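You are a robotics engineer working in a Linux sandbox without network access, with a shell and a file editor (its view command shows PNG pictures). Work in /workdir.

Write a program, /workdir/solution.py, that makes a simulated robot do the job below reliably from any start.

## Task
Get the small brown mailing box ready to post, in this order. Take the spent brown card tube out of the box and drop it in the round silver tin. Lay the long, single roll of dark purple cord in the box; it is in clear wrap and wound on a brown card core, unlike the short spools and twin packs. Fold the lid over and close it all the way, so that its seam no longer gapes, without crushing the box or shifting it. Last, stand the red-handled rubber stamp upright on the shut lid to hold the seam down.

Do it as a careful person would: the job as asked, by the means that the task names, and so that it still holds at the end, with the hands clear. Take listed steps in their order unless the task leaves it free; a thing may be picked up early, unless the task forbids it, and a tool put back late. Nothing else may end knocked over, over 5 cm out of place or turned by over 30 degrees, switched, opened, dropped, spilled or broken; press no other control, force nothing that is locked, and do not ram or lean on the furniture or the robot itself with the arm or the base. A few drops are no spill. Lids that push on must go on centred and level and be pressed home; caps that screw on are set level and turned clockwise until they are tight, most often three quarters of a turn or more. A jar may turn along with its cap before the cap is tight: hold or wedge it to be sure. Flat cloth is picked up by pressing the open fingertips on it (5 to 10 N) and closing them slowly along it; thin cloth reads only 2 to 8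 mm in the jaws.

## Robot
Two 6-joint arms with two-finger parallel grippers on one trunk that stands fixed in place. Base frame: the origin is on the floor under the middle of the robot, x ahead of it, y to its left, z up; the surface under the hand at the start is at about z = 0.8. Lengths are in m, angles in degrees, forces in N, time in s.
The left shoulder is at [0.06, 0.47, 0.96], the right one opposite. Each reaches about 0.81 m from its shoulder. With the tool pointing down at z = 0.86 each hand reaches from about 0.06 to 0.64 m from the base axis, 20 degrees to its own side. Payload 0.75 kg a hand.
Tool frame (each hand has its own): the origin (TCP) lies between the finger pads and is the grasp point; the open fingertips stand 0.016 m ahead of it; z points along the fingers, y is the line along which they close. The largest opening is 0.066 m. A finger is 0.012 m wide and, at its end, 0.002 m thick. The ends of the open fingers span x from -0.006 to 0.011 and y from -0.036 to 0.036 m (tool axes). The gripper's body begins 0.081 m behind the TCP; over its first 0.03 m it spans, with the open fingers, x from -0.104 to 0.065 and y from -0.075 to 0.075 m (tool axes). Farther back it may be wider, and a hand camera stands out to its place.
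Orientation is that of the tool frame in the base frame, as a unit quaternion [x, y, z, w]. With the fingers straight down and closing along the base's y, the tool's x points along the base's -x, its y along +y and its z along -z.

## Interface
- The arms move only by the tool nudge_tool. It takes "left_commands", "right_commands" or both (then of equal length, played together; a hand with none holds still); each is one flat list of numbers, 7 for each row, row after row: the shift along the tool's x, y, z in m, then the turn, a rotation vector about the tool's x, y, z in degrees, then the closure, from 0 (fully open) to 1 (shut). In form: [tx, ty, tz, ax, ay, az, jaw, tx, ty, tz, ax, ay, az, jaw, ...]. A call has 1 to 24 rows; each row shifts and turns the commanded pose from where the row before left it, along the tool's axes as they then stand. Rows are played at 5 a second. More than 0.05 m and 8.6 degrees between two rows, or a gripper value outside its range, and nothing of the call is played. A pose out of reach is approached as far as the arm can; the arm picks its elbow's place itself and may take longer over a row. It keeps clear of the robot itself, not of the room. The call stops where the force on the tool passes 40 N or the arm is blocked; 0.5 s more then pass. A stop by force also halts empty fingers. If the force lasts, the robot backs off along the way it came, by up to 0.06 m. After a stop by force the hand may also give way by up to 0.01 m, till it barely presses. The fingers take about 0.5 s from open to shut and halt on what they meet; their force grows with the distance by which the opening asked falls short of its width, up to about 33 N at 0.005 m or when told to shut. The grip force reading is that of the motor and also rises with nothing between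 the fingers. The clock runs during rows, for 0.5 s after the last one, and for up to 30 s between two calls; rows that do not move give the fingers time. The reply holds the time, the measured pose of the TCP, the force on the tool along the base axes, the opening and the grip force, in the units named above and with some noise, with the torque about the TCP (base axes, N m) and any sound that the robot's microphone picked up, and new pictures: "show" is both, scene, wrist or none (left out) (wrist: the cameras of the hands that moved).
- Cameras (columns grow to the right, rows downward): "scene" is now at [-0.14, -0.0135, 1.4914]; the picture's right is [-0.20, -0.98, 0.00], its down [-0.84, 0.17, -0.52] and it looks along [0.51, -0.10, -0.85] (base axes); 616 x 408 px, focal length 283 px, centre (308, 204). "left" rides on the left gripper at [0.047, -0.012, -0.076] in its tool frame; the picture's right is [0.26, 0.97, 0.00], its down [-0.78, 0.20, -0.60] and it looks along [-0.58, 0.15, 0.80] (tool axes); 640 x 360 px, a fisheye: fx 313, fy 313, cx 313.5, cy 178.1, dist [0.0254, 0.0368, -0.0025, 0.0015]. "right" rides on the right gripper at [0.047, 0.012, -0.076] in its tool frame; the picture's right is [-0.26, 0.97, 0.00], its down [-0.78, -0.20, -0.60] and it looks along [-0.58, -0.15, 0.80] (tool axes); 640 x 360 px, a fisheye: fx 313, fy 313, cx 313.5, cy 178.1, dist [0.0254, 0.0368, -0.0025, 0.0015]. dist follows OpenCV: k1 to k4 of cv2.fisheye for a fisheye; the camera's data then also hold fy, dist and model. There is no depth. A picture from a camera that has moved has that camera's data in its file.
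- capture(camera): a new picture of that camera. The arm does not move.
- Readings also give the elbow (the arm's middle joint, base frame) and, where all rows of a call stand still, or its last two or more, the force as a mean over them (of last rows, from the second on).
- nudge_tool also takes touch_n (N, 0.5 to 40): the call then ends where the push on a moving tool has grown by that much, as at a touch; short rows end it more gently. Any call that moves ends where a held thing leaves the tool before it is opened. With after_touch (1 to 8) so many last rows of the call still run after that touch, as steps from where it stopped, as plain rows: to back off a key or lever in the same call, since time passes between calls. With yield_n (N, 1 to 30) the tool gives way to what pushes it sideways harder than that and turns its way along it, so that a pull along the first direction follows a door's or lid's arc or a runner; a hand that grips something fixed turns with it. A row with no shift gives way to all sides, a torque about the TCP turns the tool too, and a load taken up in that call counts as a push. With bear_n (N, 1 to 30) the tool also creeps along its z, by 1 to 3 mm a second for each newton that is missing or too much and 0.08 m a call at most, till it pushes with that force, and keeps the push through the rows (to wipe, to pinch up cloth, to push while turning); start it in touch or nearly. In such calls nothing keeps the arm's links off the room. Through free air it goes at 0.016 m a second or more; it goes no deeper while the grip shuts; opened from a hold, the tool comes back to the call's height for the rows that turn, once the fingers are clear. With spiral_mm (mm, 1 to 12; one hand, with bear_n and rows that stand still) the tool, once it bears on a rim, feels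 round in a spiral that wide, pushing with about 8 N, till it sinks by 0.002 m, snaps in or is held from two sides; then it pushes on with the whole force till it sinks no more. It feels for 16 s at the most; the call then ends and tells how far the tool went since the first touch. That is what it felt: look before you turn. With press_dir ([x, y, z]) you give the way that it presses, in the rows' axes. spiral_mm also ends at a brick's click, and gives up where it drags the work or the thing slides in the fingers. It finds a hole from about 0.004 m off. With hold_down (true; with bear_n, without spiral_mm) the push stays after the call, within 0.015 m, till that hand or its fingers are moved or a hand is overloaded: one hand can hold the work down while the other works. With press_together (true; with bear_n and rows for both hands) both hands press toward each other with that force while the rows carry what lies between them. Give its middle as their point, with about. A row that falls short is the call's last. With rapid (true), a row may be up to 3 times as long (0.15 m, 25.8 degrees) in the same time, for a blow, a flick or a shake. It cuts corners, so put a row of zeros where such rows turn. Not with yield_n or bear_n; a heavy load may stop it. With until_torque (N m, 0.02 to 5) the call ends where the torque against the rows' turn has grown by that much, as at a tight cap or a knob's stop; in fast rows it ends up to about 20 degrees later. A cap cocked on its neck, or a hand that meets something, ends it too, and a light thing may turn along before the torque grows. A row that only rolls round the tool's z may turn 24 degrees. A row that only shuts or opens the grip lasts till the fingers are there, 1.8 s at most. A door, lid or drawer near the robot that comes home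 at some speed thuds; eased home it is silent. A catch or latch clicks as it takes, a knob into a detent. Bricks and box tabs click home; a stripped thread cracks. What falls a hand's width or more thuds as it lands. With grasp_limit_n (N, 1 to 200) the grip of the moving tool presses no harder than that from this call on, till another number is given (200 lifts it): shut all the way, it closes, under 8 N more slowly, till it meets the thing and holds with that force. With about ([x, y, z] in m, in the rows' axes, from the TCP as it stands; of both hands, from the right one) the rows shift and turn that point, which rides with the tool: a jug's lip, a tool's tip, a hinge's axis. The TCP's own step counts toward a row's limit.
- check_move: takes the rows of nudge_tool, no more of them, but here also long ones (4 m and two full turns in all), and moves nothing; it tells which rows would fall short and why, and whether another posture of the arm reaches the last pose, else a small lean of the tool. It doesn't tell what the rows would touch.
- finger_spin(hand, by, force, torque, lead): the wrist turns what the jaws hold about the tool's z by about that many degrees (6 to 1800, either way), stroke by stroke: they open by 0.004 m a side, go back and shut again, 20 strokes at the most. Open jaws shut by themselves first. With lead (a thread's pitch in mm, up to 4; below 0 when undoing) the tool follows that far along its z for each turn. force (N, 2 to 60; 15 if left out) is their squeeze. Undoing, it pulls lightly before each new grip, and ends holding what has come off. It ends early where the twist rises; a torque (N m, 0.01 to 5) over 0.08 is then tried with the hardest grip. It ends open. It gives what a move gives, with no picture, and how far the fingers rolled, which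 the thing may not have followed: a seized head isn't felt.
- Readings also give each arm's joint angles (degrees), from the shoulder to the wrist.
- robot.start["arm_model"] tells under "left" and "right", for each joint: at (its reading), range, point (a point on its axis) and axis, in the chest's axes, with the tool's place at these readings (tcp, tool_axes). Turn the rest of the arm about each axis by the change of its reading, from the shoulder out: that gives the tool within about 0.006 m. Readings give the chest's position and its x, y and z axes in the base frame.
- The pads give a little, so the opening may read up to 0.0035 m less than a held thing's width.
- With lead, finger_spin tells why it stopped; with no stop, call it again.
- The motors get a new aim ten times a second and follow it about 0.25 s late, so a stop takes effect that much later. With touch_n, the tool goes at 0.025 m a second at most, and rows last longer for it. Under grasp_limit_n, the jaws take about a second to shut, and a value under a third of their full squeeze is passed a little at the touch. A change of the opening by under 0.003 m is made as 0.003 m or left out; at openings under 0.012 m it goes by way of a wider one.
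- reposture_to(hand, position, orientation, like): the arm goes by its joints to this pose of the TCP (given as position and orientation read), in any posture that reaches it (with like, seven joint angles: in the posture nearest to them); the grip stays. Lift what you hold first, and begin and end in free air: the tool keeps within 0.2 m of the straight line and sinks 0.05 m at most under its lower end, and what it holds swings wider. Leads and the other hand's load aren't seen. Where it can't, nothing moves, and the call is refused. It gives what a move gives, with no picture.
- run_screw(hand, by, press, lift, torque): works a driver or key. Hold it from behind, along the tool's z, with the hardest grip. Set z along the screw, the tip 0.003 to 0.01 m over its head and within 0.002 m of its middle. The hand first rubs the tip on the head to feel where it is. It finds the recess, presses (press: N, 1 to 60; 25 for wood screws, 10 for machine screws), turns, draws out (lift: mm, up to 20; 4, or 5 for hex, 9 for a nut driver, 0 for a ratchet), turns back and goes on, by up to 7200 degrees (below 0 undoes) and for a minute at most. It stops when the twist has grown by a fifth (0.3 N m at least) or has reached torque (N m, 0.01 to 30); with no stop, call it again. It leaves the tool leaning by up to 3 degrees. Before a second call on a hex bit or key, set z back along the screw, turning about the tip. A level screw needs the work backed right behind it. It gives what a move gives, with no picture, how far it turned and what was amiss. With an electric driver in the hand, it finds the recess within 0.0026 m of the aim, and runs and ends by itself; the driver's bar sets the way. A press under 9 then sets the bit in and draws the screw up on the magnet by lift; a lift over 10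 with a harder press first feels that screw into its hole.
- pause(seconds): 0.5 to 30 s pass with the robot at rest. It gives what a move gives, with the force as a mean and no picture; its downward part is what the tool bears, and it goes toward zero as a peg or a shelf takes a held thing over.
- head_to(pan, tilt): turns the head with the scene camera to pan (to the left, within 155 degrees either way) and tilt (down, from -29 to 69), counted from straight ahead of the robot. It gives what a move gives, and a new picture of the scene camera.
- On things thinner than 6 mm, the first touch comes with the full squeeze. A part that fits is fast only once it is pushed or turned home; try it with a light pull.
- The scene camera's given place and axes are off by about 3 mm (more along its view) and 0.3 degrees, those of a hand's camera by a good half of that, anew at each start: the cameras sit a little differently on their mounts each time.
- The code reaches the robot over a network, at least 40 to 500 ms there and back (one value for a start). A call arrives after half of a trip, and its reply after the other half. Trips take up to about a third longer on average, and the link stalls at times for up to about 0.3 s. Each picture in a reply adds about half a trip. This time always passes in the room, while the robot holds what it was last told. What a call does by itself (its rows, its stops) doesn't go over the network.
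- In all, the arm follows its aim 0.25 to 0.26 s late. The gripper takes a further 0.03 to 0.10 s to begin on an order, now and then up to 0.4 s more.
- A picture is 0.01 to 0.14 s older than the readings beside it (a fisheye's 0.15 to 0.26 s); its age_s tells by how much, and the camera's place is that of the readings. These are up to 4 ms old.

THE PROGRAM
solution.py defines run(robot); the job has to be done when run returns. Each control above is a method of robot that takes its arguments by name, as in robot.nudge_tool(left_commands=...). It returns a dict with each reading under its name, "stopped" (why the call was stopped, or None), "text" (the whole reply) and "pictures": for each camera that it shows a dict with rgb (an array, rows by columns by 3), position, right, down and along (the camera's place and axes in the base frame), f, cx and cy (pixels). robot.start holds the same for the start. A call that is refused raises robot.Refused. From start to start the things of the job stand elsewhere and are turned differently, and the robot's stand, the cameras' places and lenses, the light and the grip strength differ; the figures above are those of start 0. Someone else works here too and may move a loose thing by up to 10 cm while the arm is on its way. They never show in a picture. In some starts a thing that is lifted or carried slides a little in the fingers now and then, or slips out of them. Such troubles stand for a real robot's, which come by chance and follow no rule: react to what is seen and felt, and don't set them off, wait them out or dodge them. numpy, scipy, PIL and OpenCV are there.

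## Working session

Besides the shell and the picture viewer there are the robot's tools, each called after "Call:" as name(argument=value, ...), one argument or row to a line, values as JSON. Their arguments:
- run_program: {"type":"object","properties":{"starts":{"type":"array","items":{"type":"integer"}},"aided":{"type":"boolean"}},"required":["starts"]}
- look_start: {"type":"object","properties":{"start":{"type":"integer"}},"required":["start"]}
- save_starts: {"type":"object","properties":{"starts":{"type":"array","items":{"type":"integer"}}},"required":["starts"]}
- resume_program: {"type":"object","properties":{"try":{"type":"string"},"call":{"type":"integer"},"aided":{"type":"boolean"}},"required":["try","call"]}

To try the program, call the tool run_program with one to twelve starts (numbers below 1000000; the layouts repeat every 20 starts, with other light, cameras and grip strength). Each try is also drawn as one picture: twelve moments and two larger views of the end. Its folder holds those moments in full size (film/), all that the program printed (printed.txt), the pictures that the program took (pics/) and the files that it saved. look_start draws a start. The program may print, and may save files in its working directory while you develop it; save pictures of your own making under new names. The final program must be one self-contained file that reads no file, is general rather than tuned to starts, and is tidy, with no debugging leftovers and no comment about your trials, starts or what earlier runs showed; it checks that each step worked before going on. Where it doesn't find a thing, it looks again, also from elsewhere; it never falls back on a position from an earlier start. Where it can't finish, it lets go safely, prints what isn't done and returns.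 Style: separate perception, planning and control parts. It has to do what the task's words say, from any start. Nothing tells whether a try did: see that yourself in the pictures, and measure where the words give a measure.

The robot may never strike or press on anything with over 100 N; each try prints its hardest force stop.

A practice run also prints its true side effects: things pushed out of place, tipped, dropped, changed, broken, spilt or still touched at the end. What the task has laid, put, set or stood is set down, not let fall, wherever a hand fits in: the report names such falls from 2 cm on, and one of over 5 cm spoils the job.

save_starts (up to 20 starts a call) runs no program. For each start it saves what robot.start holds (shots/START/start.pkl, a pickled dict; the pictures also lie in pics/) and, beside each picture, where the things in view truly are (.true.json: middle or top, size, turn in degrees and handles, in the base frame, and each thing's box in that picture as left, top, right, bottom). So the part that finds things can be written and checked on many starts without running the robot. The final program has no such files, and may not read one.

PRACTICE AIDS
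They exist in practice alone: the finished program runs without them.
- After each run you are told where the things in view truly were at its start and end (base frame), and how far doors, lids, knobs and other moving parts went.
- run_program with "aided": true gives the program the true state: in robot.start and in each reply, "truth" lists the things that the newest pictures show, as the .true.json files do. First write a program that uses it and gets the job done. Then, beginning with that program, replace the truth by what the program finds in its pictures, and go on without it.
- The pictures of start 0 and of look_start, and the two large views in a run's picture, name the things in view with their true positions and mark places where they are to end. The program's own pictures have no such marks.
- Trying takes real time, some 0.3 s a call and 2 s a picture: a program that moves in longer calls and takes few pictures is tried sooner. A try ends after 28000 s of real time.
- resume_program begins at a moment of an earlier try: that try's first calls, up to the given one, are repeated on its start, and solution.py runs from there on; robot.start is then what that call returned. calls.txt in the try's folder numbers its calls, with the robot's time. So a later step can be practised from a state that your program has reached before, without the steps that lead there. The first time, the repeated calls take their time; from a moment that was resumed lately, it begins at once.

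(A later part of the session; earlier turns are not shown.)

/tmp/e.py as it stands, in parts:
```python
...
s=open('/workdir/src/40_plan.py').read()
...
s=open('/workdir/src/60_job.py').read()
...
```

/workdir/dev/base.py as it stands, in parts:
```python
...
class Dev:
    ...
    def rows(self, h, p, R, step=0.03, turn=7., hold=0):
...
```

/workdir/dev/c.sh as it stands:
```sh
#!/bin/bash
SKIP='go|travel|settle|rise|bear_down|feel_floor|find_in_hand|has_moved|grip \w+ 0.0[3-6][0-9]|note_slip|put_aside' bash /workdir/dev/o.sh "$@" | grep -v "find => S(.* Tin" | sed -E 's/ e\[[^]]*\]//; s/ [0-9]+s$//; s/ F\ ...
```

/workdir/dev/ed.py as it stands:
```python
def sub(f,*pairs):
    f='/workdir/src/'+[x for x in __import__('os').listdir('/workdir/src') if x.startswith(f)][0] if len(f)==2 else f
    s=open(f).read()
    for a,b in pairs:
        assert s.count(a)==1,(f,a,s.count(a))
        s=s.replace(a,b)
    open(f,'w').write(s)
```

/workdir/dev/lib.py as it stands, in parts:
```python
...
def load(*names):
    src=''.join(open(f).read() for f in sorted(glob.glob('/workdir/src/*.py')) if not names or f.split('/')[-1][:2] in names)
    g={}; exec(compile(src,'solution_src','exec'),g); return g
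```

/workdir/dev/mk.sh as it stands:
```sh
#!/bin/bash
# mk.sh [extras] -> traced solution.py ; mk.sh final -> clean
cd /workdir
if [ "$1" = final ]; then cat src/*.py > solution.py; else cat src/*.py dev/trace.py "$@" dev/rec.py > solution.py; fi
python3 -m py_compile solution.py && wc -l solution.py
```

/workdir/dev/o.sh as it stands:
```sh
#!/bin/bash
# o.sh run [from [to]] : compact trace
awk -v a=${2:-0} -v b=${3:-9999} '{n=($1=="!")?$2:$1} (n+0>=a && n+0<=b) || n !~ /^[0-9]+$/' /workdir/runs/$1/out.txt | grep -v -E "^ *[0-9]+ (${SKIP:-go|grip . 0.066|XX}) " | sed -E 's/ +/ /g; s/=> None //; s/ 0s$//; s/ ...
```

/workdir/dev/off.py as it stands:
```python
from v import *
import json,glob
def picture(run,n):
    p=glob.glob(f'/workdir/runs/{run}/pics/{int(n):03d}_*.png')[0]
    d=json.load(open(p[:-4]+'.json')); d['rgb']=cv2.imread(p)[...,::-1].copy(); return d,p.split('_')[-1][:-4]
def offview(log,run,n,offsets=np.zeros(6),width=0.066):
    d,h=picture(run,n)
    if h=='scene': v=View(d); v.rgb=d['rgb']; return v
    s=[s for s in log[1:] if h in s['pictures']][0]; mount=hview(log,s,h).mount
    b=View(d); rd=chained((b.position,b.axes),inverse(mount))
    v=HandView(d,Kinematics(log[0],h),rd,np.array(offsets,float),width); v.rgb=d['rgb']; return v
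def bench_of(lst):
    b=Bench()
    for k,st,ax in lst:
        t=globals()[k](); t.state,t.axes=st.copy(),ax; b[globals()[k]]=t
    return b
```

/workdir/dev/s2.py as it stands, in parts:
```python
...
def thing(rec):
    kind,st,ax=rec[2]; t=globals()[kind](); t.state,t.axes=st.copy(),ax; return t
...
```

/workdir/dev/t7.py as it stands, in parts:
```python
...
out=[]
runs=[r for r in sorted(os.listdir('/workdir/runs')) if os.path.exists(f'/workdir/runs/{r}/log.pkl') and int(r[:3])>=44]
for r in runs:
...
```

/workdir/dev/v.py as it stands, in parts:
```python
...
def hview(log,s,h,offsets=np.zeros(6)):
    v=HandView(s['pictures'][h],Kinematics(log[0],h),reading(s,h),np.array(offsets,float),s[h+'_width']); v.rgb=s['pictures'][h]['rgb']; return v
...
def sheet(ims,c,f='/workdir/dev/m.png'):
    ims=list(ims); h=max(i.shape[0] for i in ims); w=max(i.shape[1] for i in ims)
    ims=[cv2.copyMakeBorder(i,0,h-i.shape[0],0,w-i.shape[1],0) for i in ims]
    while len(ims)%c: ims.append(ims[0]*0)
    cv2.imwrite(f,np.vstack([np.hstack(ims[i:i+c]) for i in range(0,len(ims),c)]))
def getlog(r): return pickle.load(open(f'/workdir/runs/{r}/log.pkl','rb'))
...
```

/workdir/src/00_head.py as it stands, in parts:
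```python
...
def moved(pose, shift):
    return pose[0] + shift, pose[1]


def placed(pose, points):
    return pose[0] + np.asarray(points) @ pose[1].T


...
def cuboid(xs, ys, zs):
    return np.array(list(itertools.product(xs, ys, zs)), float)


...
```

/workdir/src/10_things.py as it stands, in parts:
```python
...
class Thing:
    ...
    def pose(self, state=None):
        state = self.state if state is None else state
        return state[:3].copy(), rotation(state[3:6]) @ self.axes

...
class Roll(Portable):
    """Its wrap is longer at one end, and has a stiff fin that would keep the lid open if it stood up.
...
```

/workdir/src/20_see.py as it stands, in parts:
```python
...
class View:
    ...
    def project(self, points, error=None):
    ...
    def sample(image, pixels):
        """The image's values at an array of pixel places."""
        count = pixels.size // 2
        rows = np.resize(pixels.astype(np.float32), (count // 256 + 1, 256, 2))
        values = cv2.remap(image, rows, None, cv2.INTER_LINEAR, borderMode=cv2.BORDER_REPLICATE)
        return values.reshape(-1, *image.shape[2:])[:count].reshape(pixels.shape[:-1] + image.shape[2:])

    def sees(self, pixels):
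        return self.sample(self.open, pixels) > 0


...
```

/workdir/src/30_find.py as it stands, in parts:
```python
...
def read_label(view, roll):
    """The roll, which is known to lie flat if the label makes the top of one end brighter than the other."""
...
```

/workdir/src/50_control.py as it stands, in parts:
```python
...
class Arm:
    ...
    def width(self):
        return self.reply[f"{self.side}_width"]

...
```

```bash
cd /workdir/dev; cat > t8.py <<'EOF'
import pickle,numpy as np,cv2
np.set_printoptions(suppress=True,linewidth=200)
out=pickle.load(open('t7.pkl','rb'))
A=np.array([o[2:] for o in out]); tw=A[:,5]<A[:,4]-2.5; print(len(A),tw.sum())
def plot(x,y,xl,xr,yr):
    im=np.full((450,500,3),255,np.uint8)
    X=lambda x:int(40+(x-xr[0])/(xr[1]-xr[0])*450); Y=lambda y:int(420-(y-yr[0])/(yr[1]-yr[0])*400)
    for g in range(xr[0],xr[1]+1,10): cv2.line(im,(X(g),20),(X(g),420),(220,)*3); cv2.putText(im,str(g),(X(g)-12,436),0,.35,(0,0,0))
    for g in range(yr[0],yr[1]+1,(yr[1]-yr[0])//10): cv2.line(im,(40,Y(g)),(490,Y(g)),(220,)*3); cv2.putText(im,str(g),(5,Y(g)+4),0,.35,(0,0,0))
    for a,b,t,ti in zip(x,y,tw,A[:,3]):
        c=(0,0,255) if ti>4 else (255,0,0) if ti<-4 else (0,140,0)
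        cv2.drawMarker(im,(X(a),Y(b)),c,cv2.MARKER_TILTED_CROSS,12,2) if t else cv2.circle(im,(X(a),Y(b)),2,c,-1)
    cv2.putText(im,xl,(50,14),0,.45,(0,0,0)); return im
cv2.imwrite('m.png',np.hstack([plot(A[:,0],A[:,2],'x edge inspect, y edge hover',(-70,30),(-70,30)),plot(A[:,0]-A[:,3],A[:,4],'edge inspect - tilt / width',(-70,30),(28,48)),plot(A[:,2]-A[:,3],A[:,4],'edge hover - tilt / width',(-70,30),(28,48))]))
for o,t in zip(out,tw):
    if t or o[6]<36: print(o[0],o[1],np.round(o[2:],1))
EOF
python3 t8.py
```

```text
119 24
044_start202 49 [-41.   -5.2 -41.7   0.5  43.1   0.    8. ]
045_start216 175 [-44.2   5.4 -33.3   8.   37.5  31.2   4. ]
045_start219 39 [-42.5  -6.  -41.5  -0.3  42.9  39.8   8. ]
045_start220 40 [-41.2  -7.  -40.9   0.   42.4   0.   14. ]
045_start222 83 [-33.8  19.3 -29.4   0.7  41.3   0.    7. ]
046_start194 41 [-31.5  -1.4  26.3  -0.1  39.   32.    4. ]
046_start198 14 [-43.6  -5.1 -42.6  -0.1  42.5   0.    6. ]
046_start205 27 [-568.5    0.6 -492.3    0.6   27.9   27.9    3. ]
046_start205 66 [ 17.   -1.3 202.7   0.3  27.6  27.6   3. ]
046_start222 91 [-28.7 -11.7 -35.3   0.4  40.8   0.5   6. ]
053_start255 39 [-42.2  -2.7 -41.9   0.2  42.9  39.3  17. ]
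061_start198 14 [-43.1  -4.9 -41.5  -7.   36.2  32.3   6. ]
061_start198 60 [-33.   -2.2 -29.5  -7.   36.2   0.    5. ]
061_start198 72 [-31.9  -5.8 -29.6  -6.8  36.6  32.2   6. ]
061_start198 118 [-32.8  -2.  -29.6  -6.6  37.1  32.6   6. ]
061_start232 15 [-42.2  -5.7 -40.9  -6.4  36.3  32.2   6. ]
061_start232 75 [-30.7  -3.8   0.1  -6.3  36.3  31.4   6. ]
061_start232 123 [-32.7  -3.1 -32.2  -6.2  35.9  31.1   6. ]
061_start275 36 [-28.6  -3.6 -25.4  -7.2  36.1  31.9   6. ]
061_start275 86 [-28.9  -2.8 -25.6  -7.2  36.1  31.9   6. ]
061_start275 134 [-28.8  -1.6 -25.7  -7.3  36.5  32.3   6. ]
065_start194 31 [-58.   -2.  -98.6   8.5  30.4  29.3   6. ]
065_start198 93 [ -42.7   -5.4 -147.9    8.2   42.7    0.     5. ]
065_start205 44 [-43.9  -2.7 -43.6   8.1  42.2  31.9   6. ]
067_start311 44 [-42.5  -3.1 -28.1   0.2  42.8  38.4  16. ]
067_start311 72 [-36.7  -7.1 -34.   -0.8  40.8  29.2   5. ]
067_start311 96 [-45.9  -4.3 -45.3  -0.6  43.2  28.   14. ]
```

View /workdir/dev/m.png

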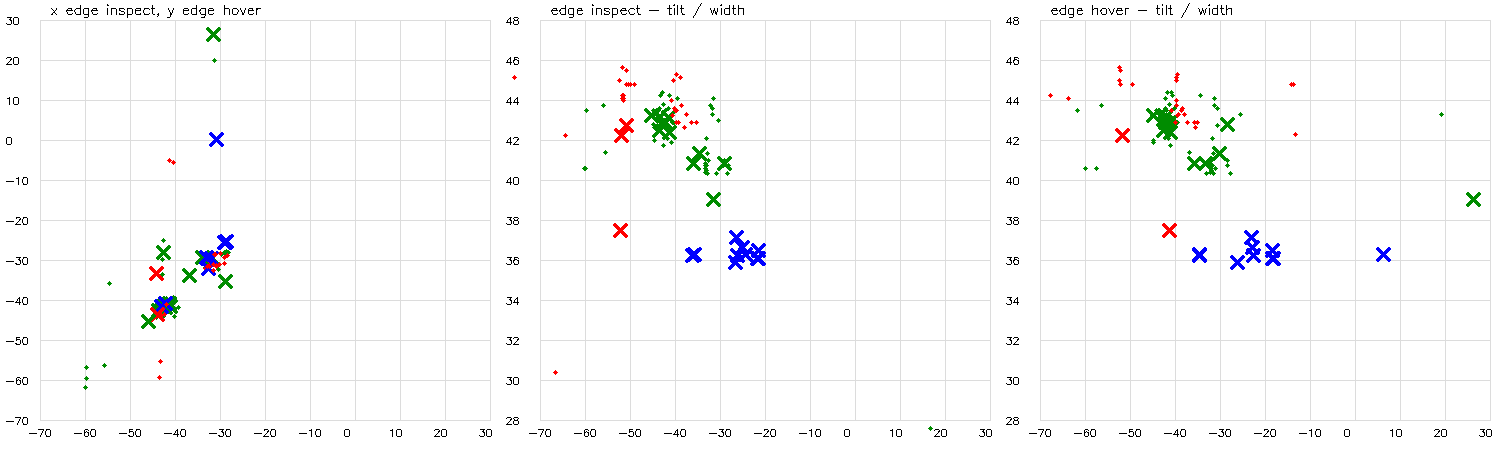

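```bash
cd /workdir/dev; cat > e2.py <<'EOF'
from ed import sub
sub('10',
("""    def balls(self):
        return placed(self.pose(), self.SPINE)
""","""    def insecurity(self, tools):
        \"\"\"What it costs that it may turn in fingers that come to it with each of these axes.\"\"\"
        return 0.0

    def balls(self):
        return placed(self.pose(), self.SPINE)
"""),
("""    flat = False

    def handle(self):
        return self.flat * self.FIN / 6 ""","""    LABEL_RIM = cuboid([0.0121], [-0.0091], np.arange(0.014, 0.029, 0.001))     # shows cord if the fin droops
    flat, drooping = False, False

    def handle(self):
        return self.flat * self.FIN / 6 """),
("""        return self.flat * self.FIN / 2
""","""        return self.flat * self.FIN / 2

    def insecurity(self, tools):
        \"\"\"A drooping fin slides off its finger unless the fingers close along its slope.\"\"\"
        return self.drooping * 24 * abs(tools[:, :, 2] @ self.pose()[1][:, 1] + np.sin(np.radians(8)))
"""))
sub('30',
("""        pixels = view.project(placed(moved(roll.pose(), shift * end), [Roll.LABEL, Roll.LABEL * [1, 1, -1]]))
        label, cord = view.sample(view.logs, pixels)[..., 1]
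        roll.flat = bool(view.sees(pixels).mean() > 0.9 and np.percentile(label, 40) - np.median(cord) > 0.43)
""","""        pixels = [view.project(placed(moved(roll.pose(), shift * end), patch))
                  for patch in (Roll.LABEL, Roll.LABEL_RIM, Roll.LABEL * [1, 1, -1])]
        label, rim, cord = (view.sample(view.logs, patch)[:, 1] for patch in pixels)
        label, rim = np.percentile(label, 40) - np.median(cord), np.percentile(rim, 65) - np.median(cord)
        roll.flat = bool(view.sees(np.concatenate(pixels)).mean() > 0.9 and label > 0.43)
        roll.drooping = bool(roll.flat and rim < 0.7 * label)
"""))
sub('40',("""    costs = (oddness + (250 * abs(along)""","""    costs = (oddness + thing.insecurity(tools) + (250 * abs(along)"""))
sub('50',("""        return isinstance(self.load, Roll) and self.load.flat and self.width() < self.taken_at - 0.0025
""","""        least = max(self.taken_at - 0.0025, Roll.ON_EDGE)
        return isinstance(self.load, Roll) and self.load.flat and self.width() < least
"""))
EOF
python3 e2.py; awk 'length>120' ../src/*.py; cat > t9.py <<'EOF'
from off import *
out=pickle.load(open('t7.pkl','rb')); rows=[]; cache={}
for o in out:
    r,i=o[:2]
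    if r not in cache: cache={r:getlog(r)}
    log=cache[r]
    for j in range(i,0,-1):
        f=[x for x in log[j].get('seen',[]) if x[0]=='find' and x[2] and x[2][0]=='Roll' and x[1]>.5 and 'scene' not in log[j]['pictures']]
        if f: break
    nm,rt,th,e=f[-1]; s=log[j]; t=Roll(); t.state,t.axes=th[1],th[2]; h=list(s['pictures'])[0]
    v=hview(log,s,h); v.error=e; q=read_label(v,t); rows.append((o[2],q.flat,q.drooping,o[5],o[6]))
rows.sort()
print(' '.join('%d%s'%(round(a),'D' if d else '' if f else '?') for a,f,d,_,_ in rows))
EOF
python3 t9.py
```

```text
-569 -313 -61 -60 -60 -60 -58 -56 -56 -55 -46 -45 -44 -44 -44 -44 -44 -44 -44 -44 -44 -44 -44 -44 -43 -43 -43 -43 -43 -43 -43 -43 -43 -43 -43 -43 -43 -43 -43 -43 -42 -42 -42 -42 -42 -42 -42 -42 -42 -42 -42 -42 -42 -42 -42 -42 -42 -42 -41 -41 -41 -41 -41 -41 -41 -40 -40 -40 -39 -37 -34D -33D -33D -33D -33D -33D -33D -33D -33D -33D -33D -33D -33D -33D -33D -33D -33D -32D -32D -32D -31D -31D -31D -31D -31D -31D -31D -31D -31D -31D -31D -31D -30D -30D -30D -30D -29D -29D -29D -29D -29D -29D -29D -29D -29D -28D -28D 17 138
```

```bash
cd /workdir/dev; python3 - <<'EOF'
from ed import sub
sub('10',("cuboid([0.0121], [-0.0091],","cuboid([0.012], [-0.0094],"))
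EOF
python3 t9.py | cut -c200-420; cat exp12.py aim.sh; cd ..; bash dev/mk.sh dev/exp12.py
```

```text
42 -42 -42 -42 -42 -42 -42 -42 -42 -41 -41 -41 -41 -41 -41 -41 -40 -40 -40 -39 -37D -34D -33D -33D -33D -33D -33D -33D -33D -33D -33D -33D -33D -33D -33D -33D -33D -33D -32D -32D -32D -31D -31D -31D -31D -31D -31D -31D -3


# practice only: take the roll several times as planned, and note how it sits in the fingers
def _exp():
    def do(self):
        self.survey()
        arm = self.arms[0]; tool = attitude(0, 18)
        for _ in range(6):
            for misses in range(3):
                self.inspect(arm, Roll, tool)
                roll = self.bench[Roll]
                plan = plan_move(self.arms, self.bench, roll, in_box(self.bench))
                if not plan.arm: return
                tilt = -np.degrees(np.arcsin(plan.grasp[1][:, 2] @ roll.pose()[1][:, 1]))
                try:
                    if self.pick(plan.arm, Roll, plan.grasp, misses):
                        plan.arm.wait(3)
                        print(' %3d AIM %.4f %s %.4f %.4f' % (len(REC.log) - 1, round(tilt) / 1000, plan.arm.load.flat, plan.arm.taken_at, plan.arm.width()))
                        self.set_down(plan.arm); break
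                except Slipped: self.note_slip(plan.arm)
    Job.do = do
_exp()
grep -H AIM /workdir/runs/$1_*/out.txt | awk '{k=$1; sub(".*runs/","",k); sub("/out.txt:","",k); a[k]=a[k] sprintf("  %+d%s:%.0f>%.0f", $4*1000, ($5=="True"?"^":"?"), $6*1000, $7*1000)} END{for(k in a) print k, a[k]}' | sort
1877 solution.py
```

Call:
run_program(
  starts=[275,194,205,216,311],
  aided=false,
)

```text
start 275: the program ran to its end; ended at 201 s after 103 calls; force stops 0; side effects: none; picture: runs/068_start275/film.png
truly, at the start (base frame, m): spent card core middle [0.39, 0.05, 0.825], turned -90.0 degrees; scrap tin top [0.296, -0.128, 0.804], turned -77.0 degrees; wrapped purple cone middle [0.444, 0.226, 0.815], turned -90.0 degrees; mailing box lid middle [0.318, 0.05, 0.901], turned to 110.0 degrees (shut 0.0, open 115.0); rubber stamp middle [0.394, -0.27, 0.839], turned 16.0 degrees; mailing box top top [0.314, 0.05, 0.905], turned 90.0 degrees; scrap tin middle [0.296, -0.128, 0.825], turned -77.0 degrees; kraft mailing box middle [0.39, 0.05, 0.821], turned 90.0 degrees; jade blue cord spool middle [0.603, 0.109, 0.922], turned -90.0 degrees; whale-fall blue cord spool middle [0.603, 0.139, 0.922], turned -90.0 degrees; prussian blue cord spool middle [0.603, 0.168, 0.922], turned -90.0 degrees; bench scale tare button middle [0.544, -0.205, 0.819], slid to -0.0 (shut 0.0, open 0.002); iceland blue cord spool middle [0.603, 0.198, 0.922], turned -90.0 degrees; kraft sample tray middle [0.62, 0.13, 0.944], turned -90.0 degrees; moonlight blue cord spool middle [0.632, 0.138, 0.956], turned -90.0 degrees; wrapped striped spool middle [0.557, 0.082, 0.813], turned -106.0 degrees
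truly, at the end (base frame, m): spent card core middle [0.39, 0.05, 0.825], turned -90.0 degrees; scrap tin top [0.296, -0.128, 0.804], turned -77.0 degrees; wrapped purple cone middle [0.455, 0.204, 0.814], turned -85.0 degrees; mailing box top [0.39, 0.05, 0.804], turned 90.0 degrees; mailing box lid middle [0.318, 0.05, 0.901], turned to 110.0 degrees (shut 0.0, open 115.0); rubber stamp middle [0.394, -0.27, 0.839], turned 16.0 degrees; mailing box top top [0.314, 0.05, 0.905], turned 90.0 degrees; sponge middle [0.32, -0.55, 0.816]; spray bottle trigger middle [0.388, -0.757, 1.025], turned to -0.0 degrees (shut 0.0, open 20.0); wrapped coral spool middle [0.538, 0.386, 0.814], turned 72.0 degrees; wrapped lilac spool middle [0.527, 0.341, 0.814], turned 174.0 degrees; spray bottle middle [0.42, -0.775, 0.935], turned -30.0 degrees; red cord sample sachet middle [0.55, -0.515, 0.801], turned -86.0 degrees; scrap tin middle [0.296, -0.128, 0.825], turned -77.0 degrees; wrapped ivory spool middle [0.554, 0.493, 0.814], turned 46.0 degrees; empty bobbin middle [0.535, 0.595, 0.822], turned 110.0 degrees
truly, parts that move: mailing box lid turns from 0 (shut) to 115 (open) degrees: 110 at the start, 110 to 110 on the way, 110 at the end; bench scale tare button slides from 0 (shut) to 2 (open) mm: -0 at the start, -0 to -0 on the way, -0 at the end; spray bottle trigger turns from 0 (shut) to 20 (open) degrees: -0 at the start, -0 to -0 on the way, -0 at the end
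Not done: drop the card tube in the tin; lay the roll of cord in the box; close the lid; stand the stamp on the lid.

start 194: the program ran to its end; ended at 226 s after 101 calls; force stops 0; side effects: none; picture: runs/068_start194/film.png
truly, at the start (base frame, m): spent card core middle [0.39, 0.0, 0.825], turned -90.0 degrees; scrap tin top [0.395, -0.237, 0.804], turned 3.0 degrees; wrapped purple cone middle [0.444, 0.176, 0.815], turned -90.0 degrees; mailing box top [0.39, 0.0, 0.804], turned 90.0 degrees; mailing box lid middle [0.318, 0.0, 0.901], turned to 110.0 degrees (shut 0.0, open 115.0); rubber stamp middle [0.451, -0.36, 0.839], turned 31.0 degrees; mailing box top top [0.314, 0.0, 0.905], turned 90.0 degrees; scrap tin middle [0.395, -0.237, 0.825], turned 3.0 degrees; kraft mailing box middle [0.39, 0.0, 0.821], turned 90.0 degrees; bench scale tare button middle [0.544, -0.255, 0.819], slid to -0.0 (shut 0.0, open 0.002); whale-fall blue cord spool middle [0.603, 0.089, 0.922], turned -90.0 degrees; prussian blue cord spool middle [0.603, 0.118, 0.922], turned -90.0 degrees; jade blue cord spool middle [0.603, 0.059, 0.922], turned -90.0 degrees; iceland blue cord spool middle [0.603, 0.148, 0.922], turned -90.0 degrees; navy twin pack middle [0.562, -0.06, 0.814], turned -93.0 degrees; kraft sample tray middle [0.62, 0.08, 0.944], turned -90.0 degrees
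truly, at the end (base frame, m): spent card core middle [0.39, 0.0, 0.825], turned -90.0 degrees; wrapped purple cone middle [0.463, 0.178, 0.814], turned -85.0 degrees; mailing box top [0.39, 0.0, 0.804], turned 90.0 degrees; mailing box lid middle [0.318, 0.0, 0.901], turned to 110.0 degrees (shut 0.0, open 115.0); rubber stamp middle [0.451, -0.36, 0.839], turned 31.0 degrees; mailing box top top [0.314, 0.0, 0.905], turned 90.0 degrees; sponge middle [0.32, -0.6, 0.816]; scrap tin middle [0.395, -0.237, 0.825], turned 3.0 degrees; empty bobbin middle [0.525, 0.59, 0.822], turned 70.0 degrees; wrapped ivory spool middle [0.554, 0.444, 0.814], turned 46.0 degrees; wrapped coral spool middle [0.538, 0.336, 0.814], turned 72.0 degrees; wrapped lilac spool middle [0.527, 0.292, 0.814], turned 174.0 degrees; red cord sample sachet middle [0.55, -0.565, 0.801], turned -86.0 degrees; blue cord cone middle [0.605, 0.5, 0.862], turned -90.0 degrees; blossom twin pack middle [0.585, 0.389, 0.814], turned -52.0 degrees; green cord sample sachet middle [0.54, -0.645, 0.801], turned -96.0 degrees
truly, parts that move: mailing box lid turns from 0 (shut) to 115 (open) degrees: 110 at the start, 110 to 110 on the way, 110 at the end; bench scale tare button slides from 0 (shut) to 2 (open) mm: -0 at the start, -0 to -0 on the way, -0 at the end
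Not done: drop the card tube in the tin; lay the roll of cord in the box; close the lid; stand the stamp on the lid.

start 205: the program ran to its end; ended at 234 s after 103 calls; force stops 0; side effects: none; picture: runs/068_start205/film.png
truly, at the start (base frame, m): spent card core middle [0.39, 0.1, 0.825], turned -90.0 degrees; scrap tin top [0.412, -0.088, 0.804], turned -139.0 degrees; wrapped purple cone middle [0.444, 0.276, 0.815], turned -90.0 degrees; mailing box top [0.39, 0.1, 0.804], turned 90.0 degrees; mailing box lid middle [0.318, 0.1, 0.901], turned to 110.0 degrees (shut 0.0, open 115.0); rubber stamp middle [0.3, -0.183, 0.839], turned 72.0 degrees; mailing box top top [0.314, 0.1, 0.905], turned 90.0 degrees; kraft mailing box middle [0.39, 0.1, 0.821], turned 90.0 degrees; scrap tin middle [0.412, -0.088, 0.825], turned -139.0 degrees; whale-fall blue cord spool middle [0.603, 0.189, 0.922], turned -90.0 degrees; jade blue cord spool middle [0.603, 0.159, 0.922], turned -90.0 degrees; prussian blue cord spool middle [0.603, 0.218, 0.922], turned -90.0 degrees; iceland blue cord spool middle [0.603, 0.248, 0.922], turned -90.0 degrees; moonlight blue cord spool middle [0.632, 0.188, 0.956], turned -90.0 degrees; kraft sample tray middle [0.62, 0.18, 0.944], turned -90.0 degrees; wave blue cord spool middle [0.632, 0.218, 0.956], turned -90.0 degrees
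truly, at the end (base frame, m): spent card core middle [0.39, 0.1, 0.825], turned -90.0 degrees; wrapped purple cone middle [0.45, 0.258, 0.822], turned -94.0 degrees; mailing box top [0.39, 0.1, 0.804], turned 90.0 degrees; mailing box lid middle [0.318, 0.1, 0.901], turned to 110.0 degrees (shut 0.0, open 115.0); rubber stamp middle [0.3, -0.183, 0.839], turned 72.0 degrees; mailing box top top [0.314, 0.1, 0.905], turned 90.0 degrees; sponge middle [0.32, -0.5, 0.816]; spray bottle trigger middle [0.388, -0.707, 1.025], turned to -0.0 degrees (shut 0.0, open 20.0); spray bottle middle [0.42, -0.725, 0.935], turned -30.0 degrees; wrapped lilac spool middle [0.527, 0.392, 0.814], turned 174.0 degrees; wrapped coral spool middle [0.538, 0.436, 0.814], turned 72.0 degrees; red cord sample sachet middle [0.55, -0.465, 0.801], turned -86.0 degrees; green cord sample sachet middle [0.54, -0.545, 0.801], turned -96.0 degrees; wrapped ivory spool middle [0.554, 0.544, 0.814], turned 46.0 degrees; empty bobbin middle [0.535, 0.645, 0.822], turned 110.0 degrees; blossom twin pack middle [0.585, 0.489, 0.814], turned -52.0 degrees
truly, parts that move: mailing box lid turns from 0 (shut) to 115 (open) degrees: 110 at the start, 110 to 110 on the way, 110 at the end; bench scale tare button slides from 0 (shut) to 2 (open) mm: -0 at the start, -0 to -0 on the way, -0 at the end; spray bottle trigger turns from 0 (shut) to 20 (open) degrees: -0 at the start, -0 to -0 on the way, -0 at the end
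Not done: drop the card tube in the tin; lay the roll of cord in the box; close the lid; stand the stamp on the lid.

start 216: the program ran to its end; ended at 289 s after 124 calls; force stops 0; side effects: none; picture: runs/068_start216/film.png
truly, at the start (base frame, m): spent card core middle [0.39, 0.0, 0.825], turned -90.0 degrees; scrap tin top [0.408, -0.288, 0.804], turned 116.0 degrees; wrapped purple cone middle [0.444, 0.176, 0.815], turned -90.0 degrees; mailing box top [0.39, 0.0, 0.804], turned 90.0 degrees; mailing box lid middle [0.318, 0.0, 0.901], turned to 110.0 degrees (shut 0.0, open 115.0); rubber stamp middle [0.329, -0.186, 0.839], turned -121.0 degrees; mailing box top top [0.314, 0.0, 0.905], turned 90.0 degrees; kraft mailing box middle [0.39, 0.0, 0.821], turned 90.0 degrees; scrap tin middle [0.408, -0.288, 0.825], turned 116.0 degrees; bench scale tare button middle [0.544, -0.255, 0.819], slid to -0.0 (shut 0.0, open 0.002); jade blue cord spool middle [0.603, 0.059, 0.922], turned -90.0 degrees; whale-fall blue cord spool middle [0.603, 0.089, 0.922], turned -90.0 degrees; prussian blue cord spool middle [0.603, 0.118, 0.922], turned -90.0 degrees; iceland blue cord spool middle [0.603, 0.148, 0.922], turned -90.0 degrees; kraft sample tray middle [0.62, 0.08, 0.944], turned -90.0 degrees; moonlight blue cord spool middle [0.632, 0.088, 0.956], turned -90.0 degrees
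truly, at the end (base frame, m): spent card core middle [0.39, 0.0, 0.825], turned -90.0 degrees; wrapped purple cone middle [0.461, 0.153, 0.815], turned -89.0 degrees; mailing box lid middle [0.318, 0.0, 0.901], turned to 110.0 degrees (shut 0.0, open 115.0); rubber stamp middle [0.329, -0.186, 0.839], turned -121.0 degrees; mailing box top top [0.314, 0.0, 0.905], turned 90.0 degrees; sponge middle [0.32, -0.6, 0.816]; scrap tin middle [0.408, -0.288, 0.825], turned 116.0 degrees; empty bobbin middle [0.535, 0.545, 0.822], turned 110.0 degrees; empty bobbin middle [0.525, 0.59, 0.822], turned 70.0 degrees; wrapped ivory spool middle [0.554, 0.444, 0.814], turned 46.0 degrees; wrapped coral spool middle [0.538, 0.336, 0.814], turned 72.0 degrees; red cord sample sachet middle [0.55, -0.565, 0.801], turned -86.0 degrees; wrapped lilac spool middle [0.527, 0.292, 0.814], turned 174.0 degrees; blue cord cone middle [0.605, 0.5, 0.862], turned -90.0 degrees; blossom twin pack middle [0.585, 0.389, 0.814], turned -52.0 degrees; green cord sample sachet middle [0.54, -0.645, 0.801], turned -96.0 degrees
truly, parts that move: mailing box lid turns from 0 (shut) to 115 (open) degrees: 110 at the start, 110 to 110 on the way, 110 at the end; bench scale tare button slides from 0 (shut) to 2 (open) mm: -0 at the start, -0 to -0 on the way, -0 at the end; spray bottle trigger turns from 0 (shut) to 20 (open) degrees: -0 at the start, -0 to -0 on the way, -0 at the end
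! 16 stopped in row 1 (left hand): the held thing left the tool; the commanded pose is now the measured one []
Not done: drop the card tube in the tin; lay the roll of cord in the box; close the lid; stand the stamp on the lid.

start 311: the program ran to its end; ended at 231 s after 108 calls; force stops 0; side effects: none; picture: runs/068_start311/film.png
truly, at the start (base frame, m): spent card core middle [0.39, 0.0, 0.825], turned -90.0 degrees; scrap tin top [0.374, -0.141, 0.804], turned 151.0 degrees; wrapped purple cone middle [0.444, 0.176, 0.815], turned -90.0 degrees; mailing box top [0.39, 0.0, 0.804], turned 90.0 degrees; mailing box lid middle [0.318, 0.0, 0.901], turned to 110.0 degrees (shut 0.0, open 115.0); rubber stamp middle [0.259, -0.251, 0.839], turned -40.0 degrees; mailing box top top [0.314, 0.0, 0.905], turned 90.0 degrees; kraft mailing box middle [0.39, 0.0, 0.821], turned 90.0 degrees; scrap tin middle [0.374, -0.141, 0.825], turned 151.0 degrees; whale-fall blue cord spool middle [0.603, 0.089, 0.922], turned -90.0 degrees; prussian blue cord spool middle [0.603, 0.118, 0.922], turned -90.0 degrees; jade blue cord spool middle [0.603, 0.059, 0.922], turned -90.0 degrees; iceland blue cord spool middle [0.603, 0.148, 0.922], turned -90.0 degrees; kraft sample tray middle [0.62, 0.08, 0.944], turned -90.0 degrees; moonlight blue cord spool middle [0.632, 0.088, 0.956], turned -90.0 degrees; wave blue cord spool middle [0.632, 0.118, 0.956], turned -90.0 degrees
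truly, at the end (base frame, m): spent card core middle [0.39, 0.0, 0.825], turned -90.0 degrees; scrap tin top [0.374, -0.141, 0.804], turned 151.0 degrees; wrapped purple cone middle [0.46, 0.099, 0.818], turned -84.0 degrees; mailing box lid middle [0.318, 0.0, 0.901], turned to 110.0 degrees (shut 0.0, open 115.0); rubber stamp middle [0.259, -0.251, 0.839], turned -40.0 degrees; mailing box top top [0.314, 0.0, 0.905], turned 90.0 degrees; sponge middle [0.32, -0.6, 0.816]; empty bobbin middle [0.535, 0.545, 0.822], turned 110.0 degrees; empty bobbin middle [0.525, 0.59, 0.822], turned 70.0 degrees; wrapped ivory spool middle [0.554, 0.444, 0.814], turned 46.0 degrees; wrapped coral spool middle [0.538, 0.336, 0.814], turned 72.0 degrees; scrap tin middle [0.374, -0.141, 0.825], turned 151.0 degrees; wrapped lilac spool middle [0.527, 0.292, 0.814], turned 174.0 degrees; red cord sample sachet middle [0.55, -0.565, 0.801], turned -86.0 degrees; blue cord cone middle [0.605, 0.5, 0.862], turned -90.0 degrees; blossom twin pack middle [0.585, 0.389, 0.814], turned -52.0 degrees
truly, parts that move: mailing box lid turns from 0 (shut) to 115 (open) degrees: 110 at the start, 110 to 110 on the way, 110 at the end; bench scale tare button slides from 0 (shut) to 2 (open) mm: -0 at the start, -0 to -0 on the way, -0 at the end; spray bottle trigger turns from 0 (shut) to 20 (open) degrees: -0 at the start, -0 to -0 on the way, -0 at the end
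Not done: drop the card tube in the tin; lay the roll of cord in the box; close the lid; stand the stamp on the lid.
```

```bash
cd /workdir; bash dev/aim.sh 068; echo; bash dev/aim.sh 065; cd dev; sed -i 's/int(r\[:3\])>=44/int(r[:3])==68/' t7.py; sed -i '/^import matplotlib/,$d' t7.py; python3 t7.py; python3 - <<'EOF'
import pickle,numpy as np
np.set_printoptions(suppress=True)
for o in pickle.load(open('t7.pkl','rb')): print(o[0],o[1],np.round(o[2:8],1))
EOF
```

```text
068_start194   +0^:42>42  +0^:29>28  +0?:30>30  +0^:44>44  +0^:44>44  +0^:45>45
068_start205   +0^:43>43  +0^:28>28  +0?:28>28  +0?:28>28  +0?:28>28  +0?:28>28
068_start216   +0^:44>44  +0^:42>42  +0^:39>39  +0?:29>29  +0?:29>30  +0^:41>41
068_start275   +0^:43>43  +0^:43>43  +8^:43>43  +8^:43>43  +8^:42>32  +8^:43>43
068_start311   +0^:43>43  +0^:43>43  +0^:43>43  +0^:43>43  +8^:43>43  +8^:40>40

065_start194   +8^:46>46  +8^:30>29  +0?:30>30  +0?:29>29  +0?:29>30  +0?:30>30
065_start198   +8^:44>44  +8^:44>44  +8^:44>44  +8^:44>44  +8^:44>44  +8^:44>44
065_start205   +8^:45>45  +8^:45>45  +8^:42>32  +8^:41>41  +8^:45>45  +8^:44>44
065_start216   +0^:44>44  +0^:42>41  +0^:44>44  +0^:45>45  +0^:38>31  +0^:39>28
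065_start232   +8^:45>45  +8^:46>46  +8^:42>42  +8^:44>44  +8^:43>43  +8^:45>45
065_start275   +8^:45>45  +8^:45>45  +8^:45>45  +8^:43>43  +8^:43>43  +8^:43>43
068_start194 15 [-42.7  -5.3 -40.3   0.5  41.7  41.7]
068_start194 32 [14.8 -0.6 20.   0.7 28.9 27.7]
068_start205 14 [-43.8  -4.  -42.5   0.5  43.1  43.1]
068_start205 29 [-381.4   -2.2 -155.9    0.5   28.2   28.2]
068_start216 117 [ -30.4   -3.9 -106.8    0.4   41.1   40.8]
068_start275 15 [-40.1  -6.1 -39.9  -0.   42.6  42.6]
068_start275 34 [-41.1  -2.3 -39.1  -0.1  42.6  42.6]
068_start275 49 [-28.7  -3.  -29.4   8.1  43.3  43.3]
068_start275 64 [-28.6  -2.4 -29.3   8.1  43.3  43.3]
068_start275 79 [-28.7  -2.4 -29.5   7.6  42.2  31.9]
068_start275 96 [-31.3  -2.2 -29.4   8.1  43.3  43.3]
068_start311 15 [-42.9  -3.2 -25.8   0.9  42.8  42.8]
068_start311 32 [-43.6  -3.9 -27.9   0.4  42.8  42.8]
068_start311 47 [-43.6  -3.1 -29.2   1.1  42.8  42.8]
068_start311 62 [-43.7  -3.3 -29.7   0.9  43.2  43.2]
068_start311 78 [-43.7  -2.5 -43.8   8.5  42.8  42.8]
068_start311 100 [-33.4   0.6 -35.9   9.2  39.6  29.2]
```

```bash
cd /workdir; bash dev/c.sh 068_start194 0 50 | cut -c1-150; bash dev/c.sh 068_start205 0 32 | cut -c1-150; cd dev; cat > t10.py <<'EOF'
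from off import *
ims=[]
for r,upto in (('068_start194',48),('068_start205',46)):
    log=getlog(r); k=0
    for i,s in enumerate(log[:upto]):
        if 'left' in s['pictures'] and i>0 and any(x[2] and x[2][0]=='Roll' for x in s.get('seen',[])) and k<6:
            im=cv2.resize(s['pictures']['left']['rgb'][:260,190:430,::-1],None,fx=1.1,fy=1.1); cv2.putText(im,r[-3:]+' %d'%i,(3,14),0,.5,(0,0,255),1); ims.append(im); k+=1
sheet(ims,6)
EOF
python3 t10.py
```

```text
 3 find => S(.85 Box[.3864 .0002] yaw 1.0 lid 111.7)
 3 find => S(.86 Stamp[.45 -.3585 .7999] z[-0 0 1])
 3 find => S(.88 Roll?[.4277 .1675 .8151] z[1 0 -0])
 7 find => S(.85 Box[.3859 .0002] yaw 1.1 lid 111.8)
 7 align => S(.97 Box[.3866 -.0001] yaw .0 lid 109.7) d[-1 4 4]
 9 find => S(.70 Roll?[.4281 .1714 .8149] z[1 .01 -0])
 9 read_label Roll?[.4281 .1714 .8149] z[1 .01 -0] => Roll^[.4281 .1714 .8149] z[-1 -.01 0]
 9 plan_move => T(10.6 L ([.425 .174 .823] <1,18,0>) -> ([.385 .014 .829] <-86,18,-8>) Box)
 11 align => S(.93 Roll^[.4285 .1716 .8149] z[-1 -.01 0]) d[-2 -5 3]
 15 grip L 0 28.000 at [.4309 .1703 .8187] w.042
 16 pick L 0 => True
 17 AIM .0000 True .0417 .0417
 21 set_down L
 24 find => S(.72 Roll^[.432 .1626 .8149] z[1 .06 -0])
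 24 read_label Roll^[.432 .1626 .8149] z[1 .06 -0] => Roll^[.432 .1626 .8149] z[-1 -.06 0]
 24 plan_move => T(10.7 L ([.429 .165 .823] <3,18,0>) -> ([.385 .014 .829] <-86,18,-8>) Box)
 26 align => S(.91 Roll^[.4322 .1628 .8149] z[-1 -.06 0]) d[-2 -5 3]
 32 grip L 0 28.000 at [.4329 .1608 .8187] w.029
 34 pick L 0 => True
 35 AIM .0000 True .0289 .0277
 39 set_down L
 42 find => S(.74 Roll^[.4338 .1633 .8149] z[1 .07 -0])
 42 read_label Roll^[.4338 .1633 .8149] z[1 .07 -0] => Roll?[.4338 .1633 .8149] z[-1 -.07 0]
 42 plan_move => T(12.4 L ([.431 .163 .823] <4,18,0>) -> ([.383 .003 .83] <-86,18,-8>) Box)
 44 align => S(.84 Roll?[.4338 .1635 .8149] z[-1 -.06 0]) d[1 -5 1]
 48 grip L 0 28.000 at [.4347 .1605 .8177] w.030
 49 pick L 0 => True
 50 AIM .0000 False .0296 .0296
Not done: drop the card tube in the tin; lay the roll of cord in the box; close the lid; stand the stamp on the lid.
 3 find => S(.97 Box[.3886 .0926] yaw .7 lid 109.9)
 3 find => S(.93 Stamp[.3011 -.1901 .8] z[-0 0 1])
 3 find => S(.72 Roll?[.4328 .2605 .8152] z[1 0 -0])
 6 find => S(1.00 Box[.3891 .0924] yaw .5 lid 110.3)
 6 align => S(.98 Box[.3885 .0927] yaw .7 lid 110.6) d[0 -6 0]
 8 find => S(.68 Roll?[.4318 .2615 .8148] z[1 .03 -0])
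 8 read_label Roll?[.4318 .2615 .8148] z[1 .03 -0] => Roll^[.4318 .2615 .8148] z[-1 -.03 0]
 8 plan_move => T(9.0 L ([.431 .264 .824] <2,2,0>) -> ([.388 .104 .829] <-89,2,-8>) Box)
 10 align => S(.87 Roll^[.4321 .2613 .8148] z[-1 -.03 0]) d[-1 1 4]
 14 grip L 0 28.000 at [.4315 .2624 .817] w.043
 15 pick L 0 => True
 16 AIM .0000 True .0431 .0431
 20 set_down L
 23 find => S(.78 Roll^[.437 .2532 .8149] z[1 .05 -0])
 23 read_label Roll^[.437 .2532 .8149] z[1 .05 -0] => Roll^[.437 .2532 .8149] z[-1 -.05 0]
 23 plan_move => T(9.0 L ([.437 .255 .824] <3,2,0>) -> ([.388 .104 .829] <-89,2,-8>) Box)
 25 align => S(.95 Roll^[.437 .2531 .8149] z[-1 -.04 0]) d[2 1 3]
 29 grip L 0 28.000 at [.4356 .2511 .8171] w.028
 30 pick L 0 => True
 31 AIM .0000 True .0282 .0282
Not done: drop the card tube in the tin; lay the roll of cord in the box; close the lid; stand the stamp on the lid.
```

View /workdir/dev/m.png

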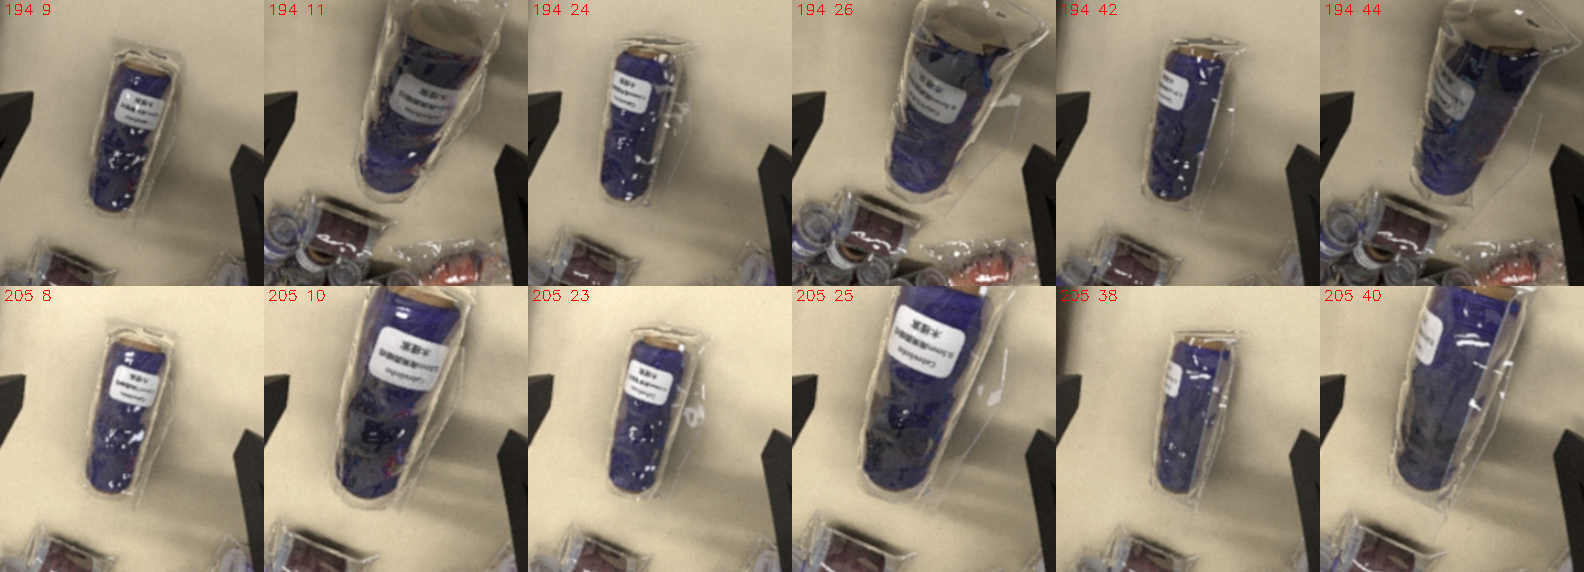

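```bash
cd /workdir; mkdir -p src_069; cp src/*.py src_069/; bash dev/mk.sh
```

```text
1855 solution.py
```

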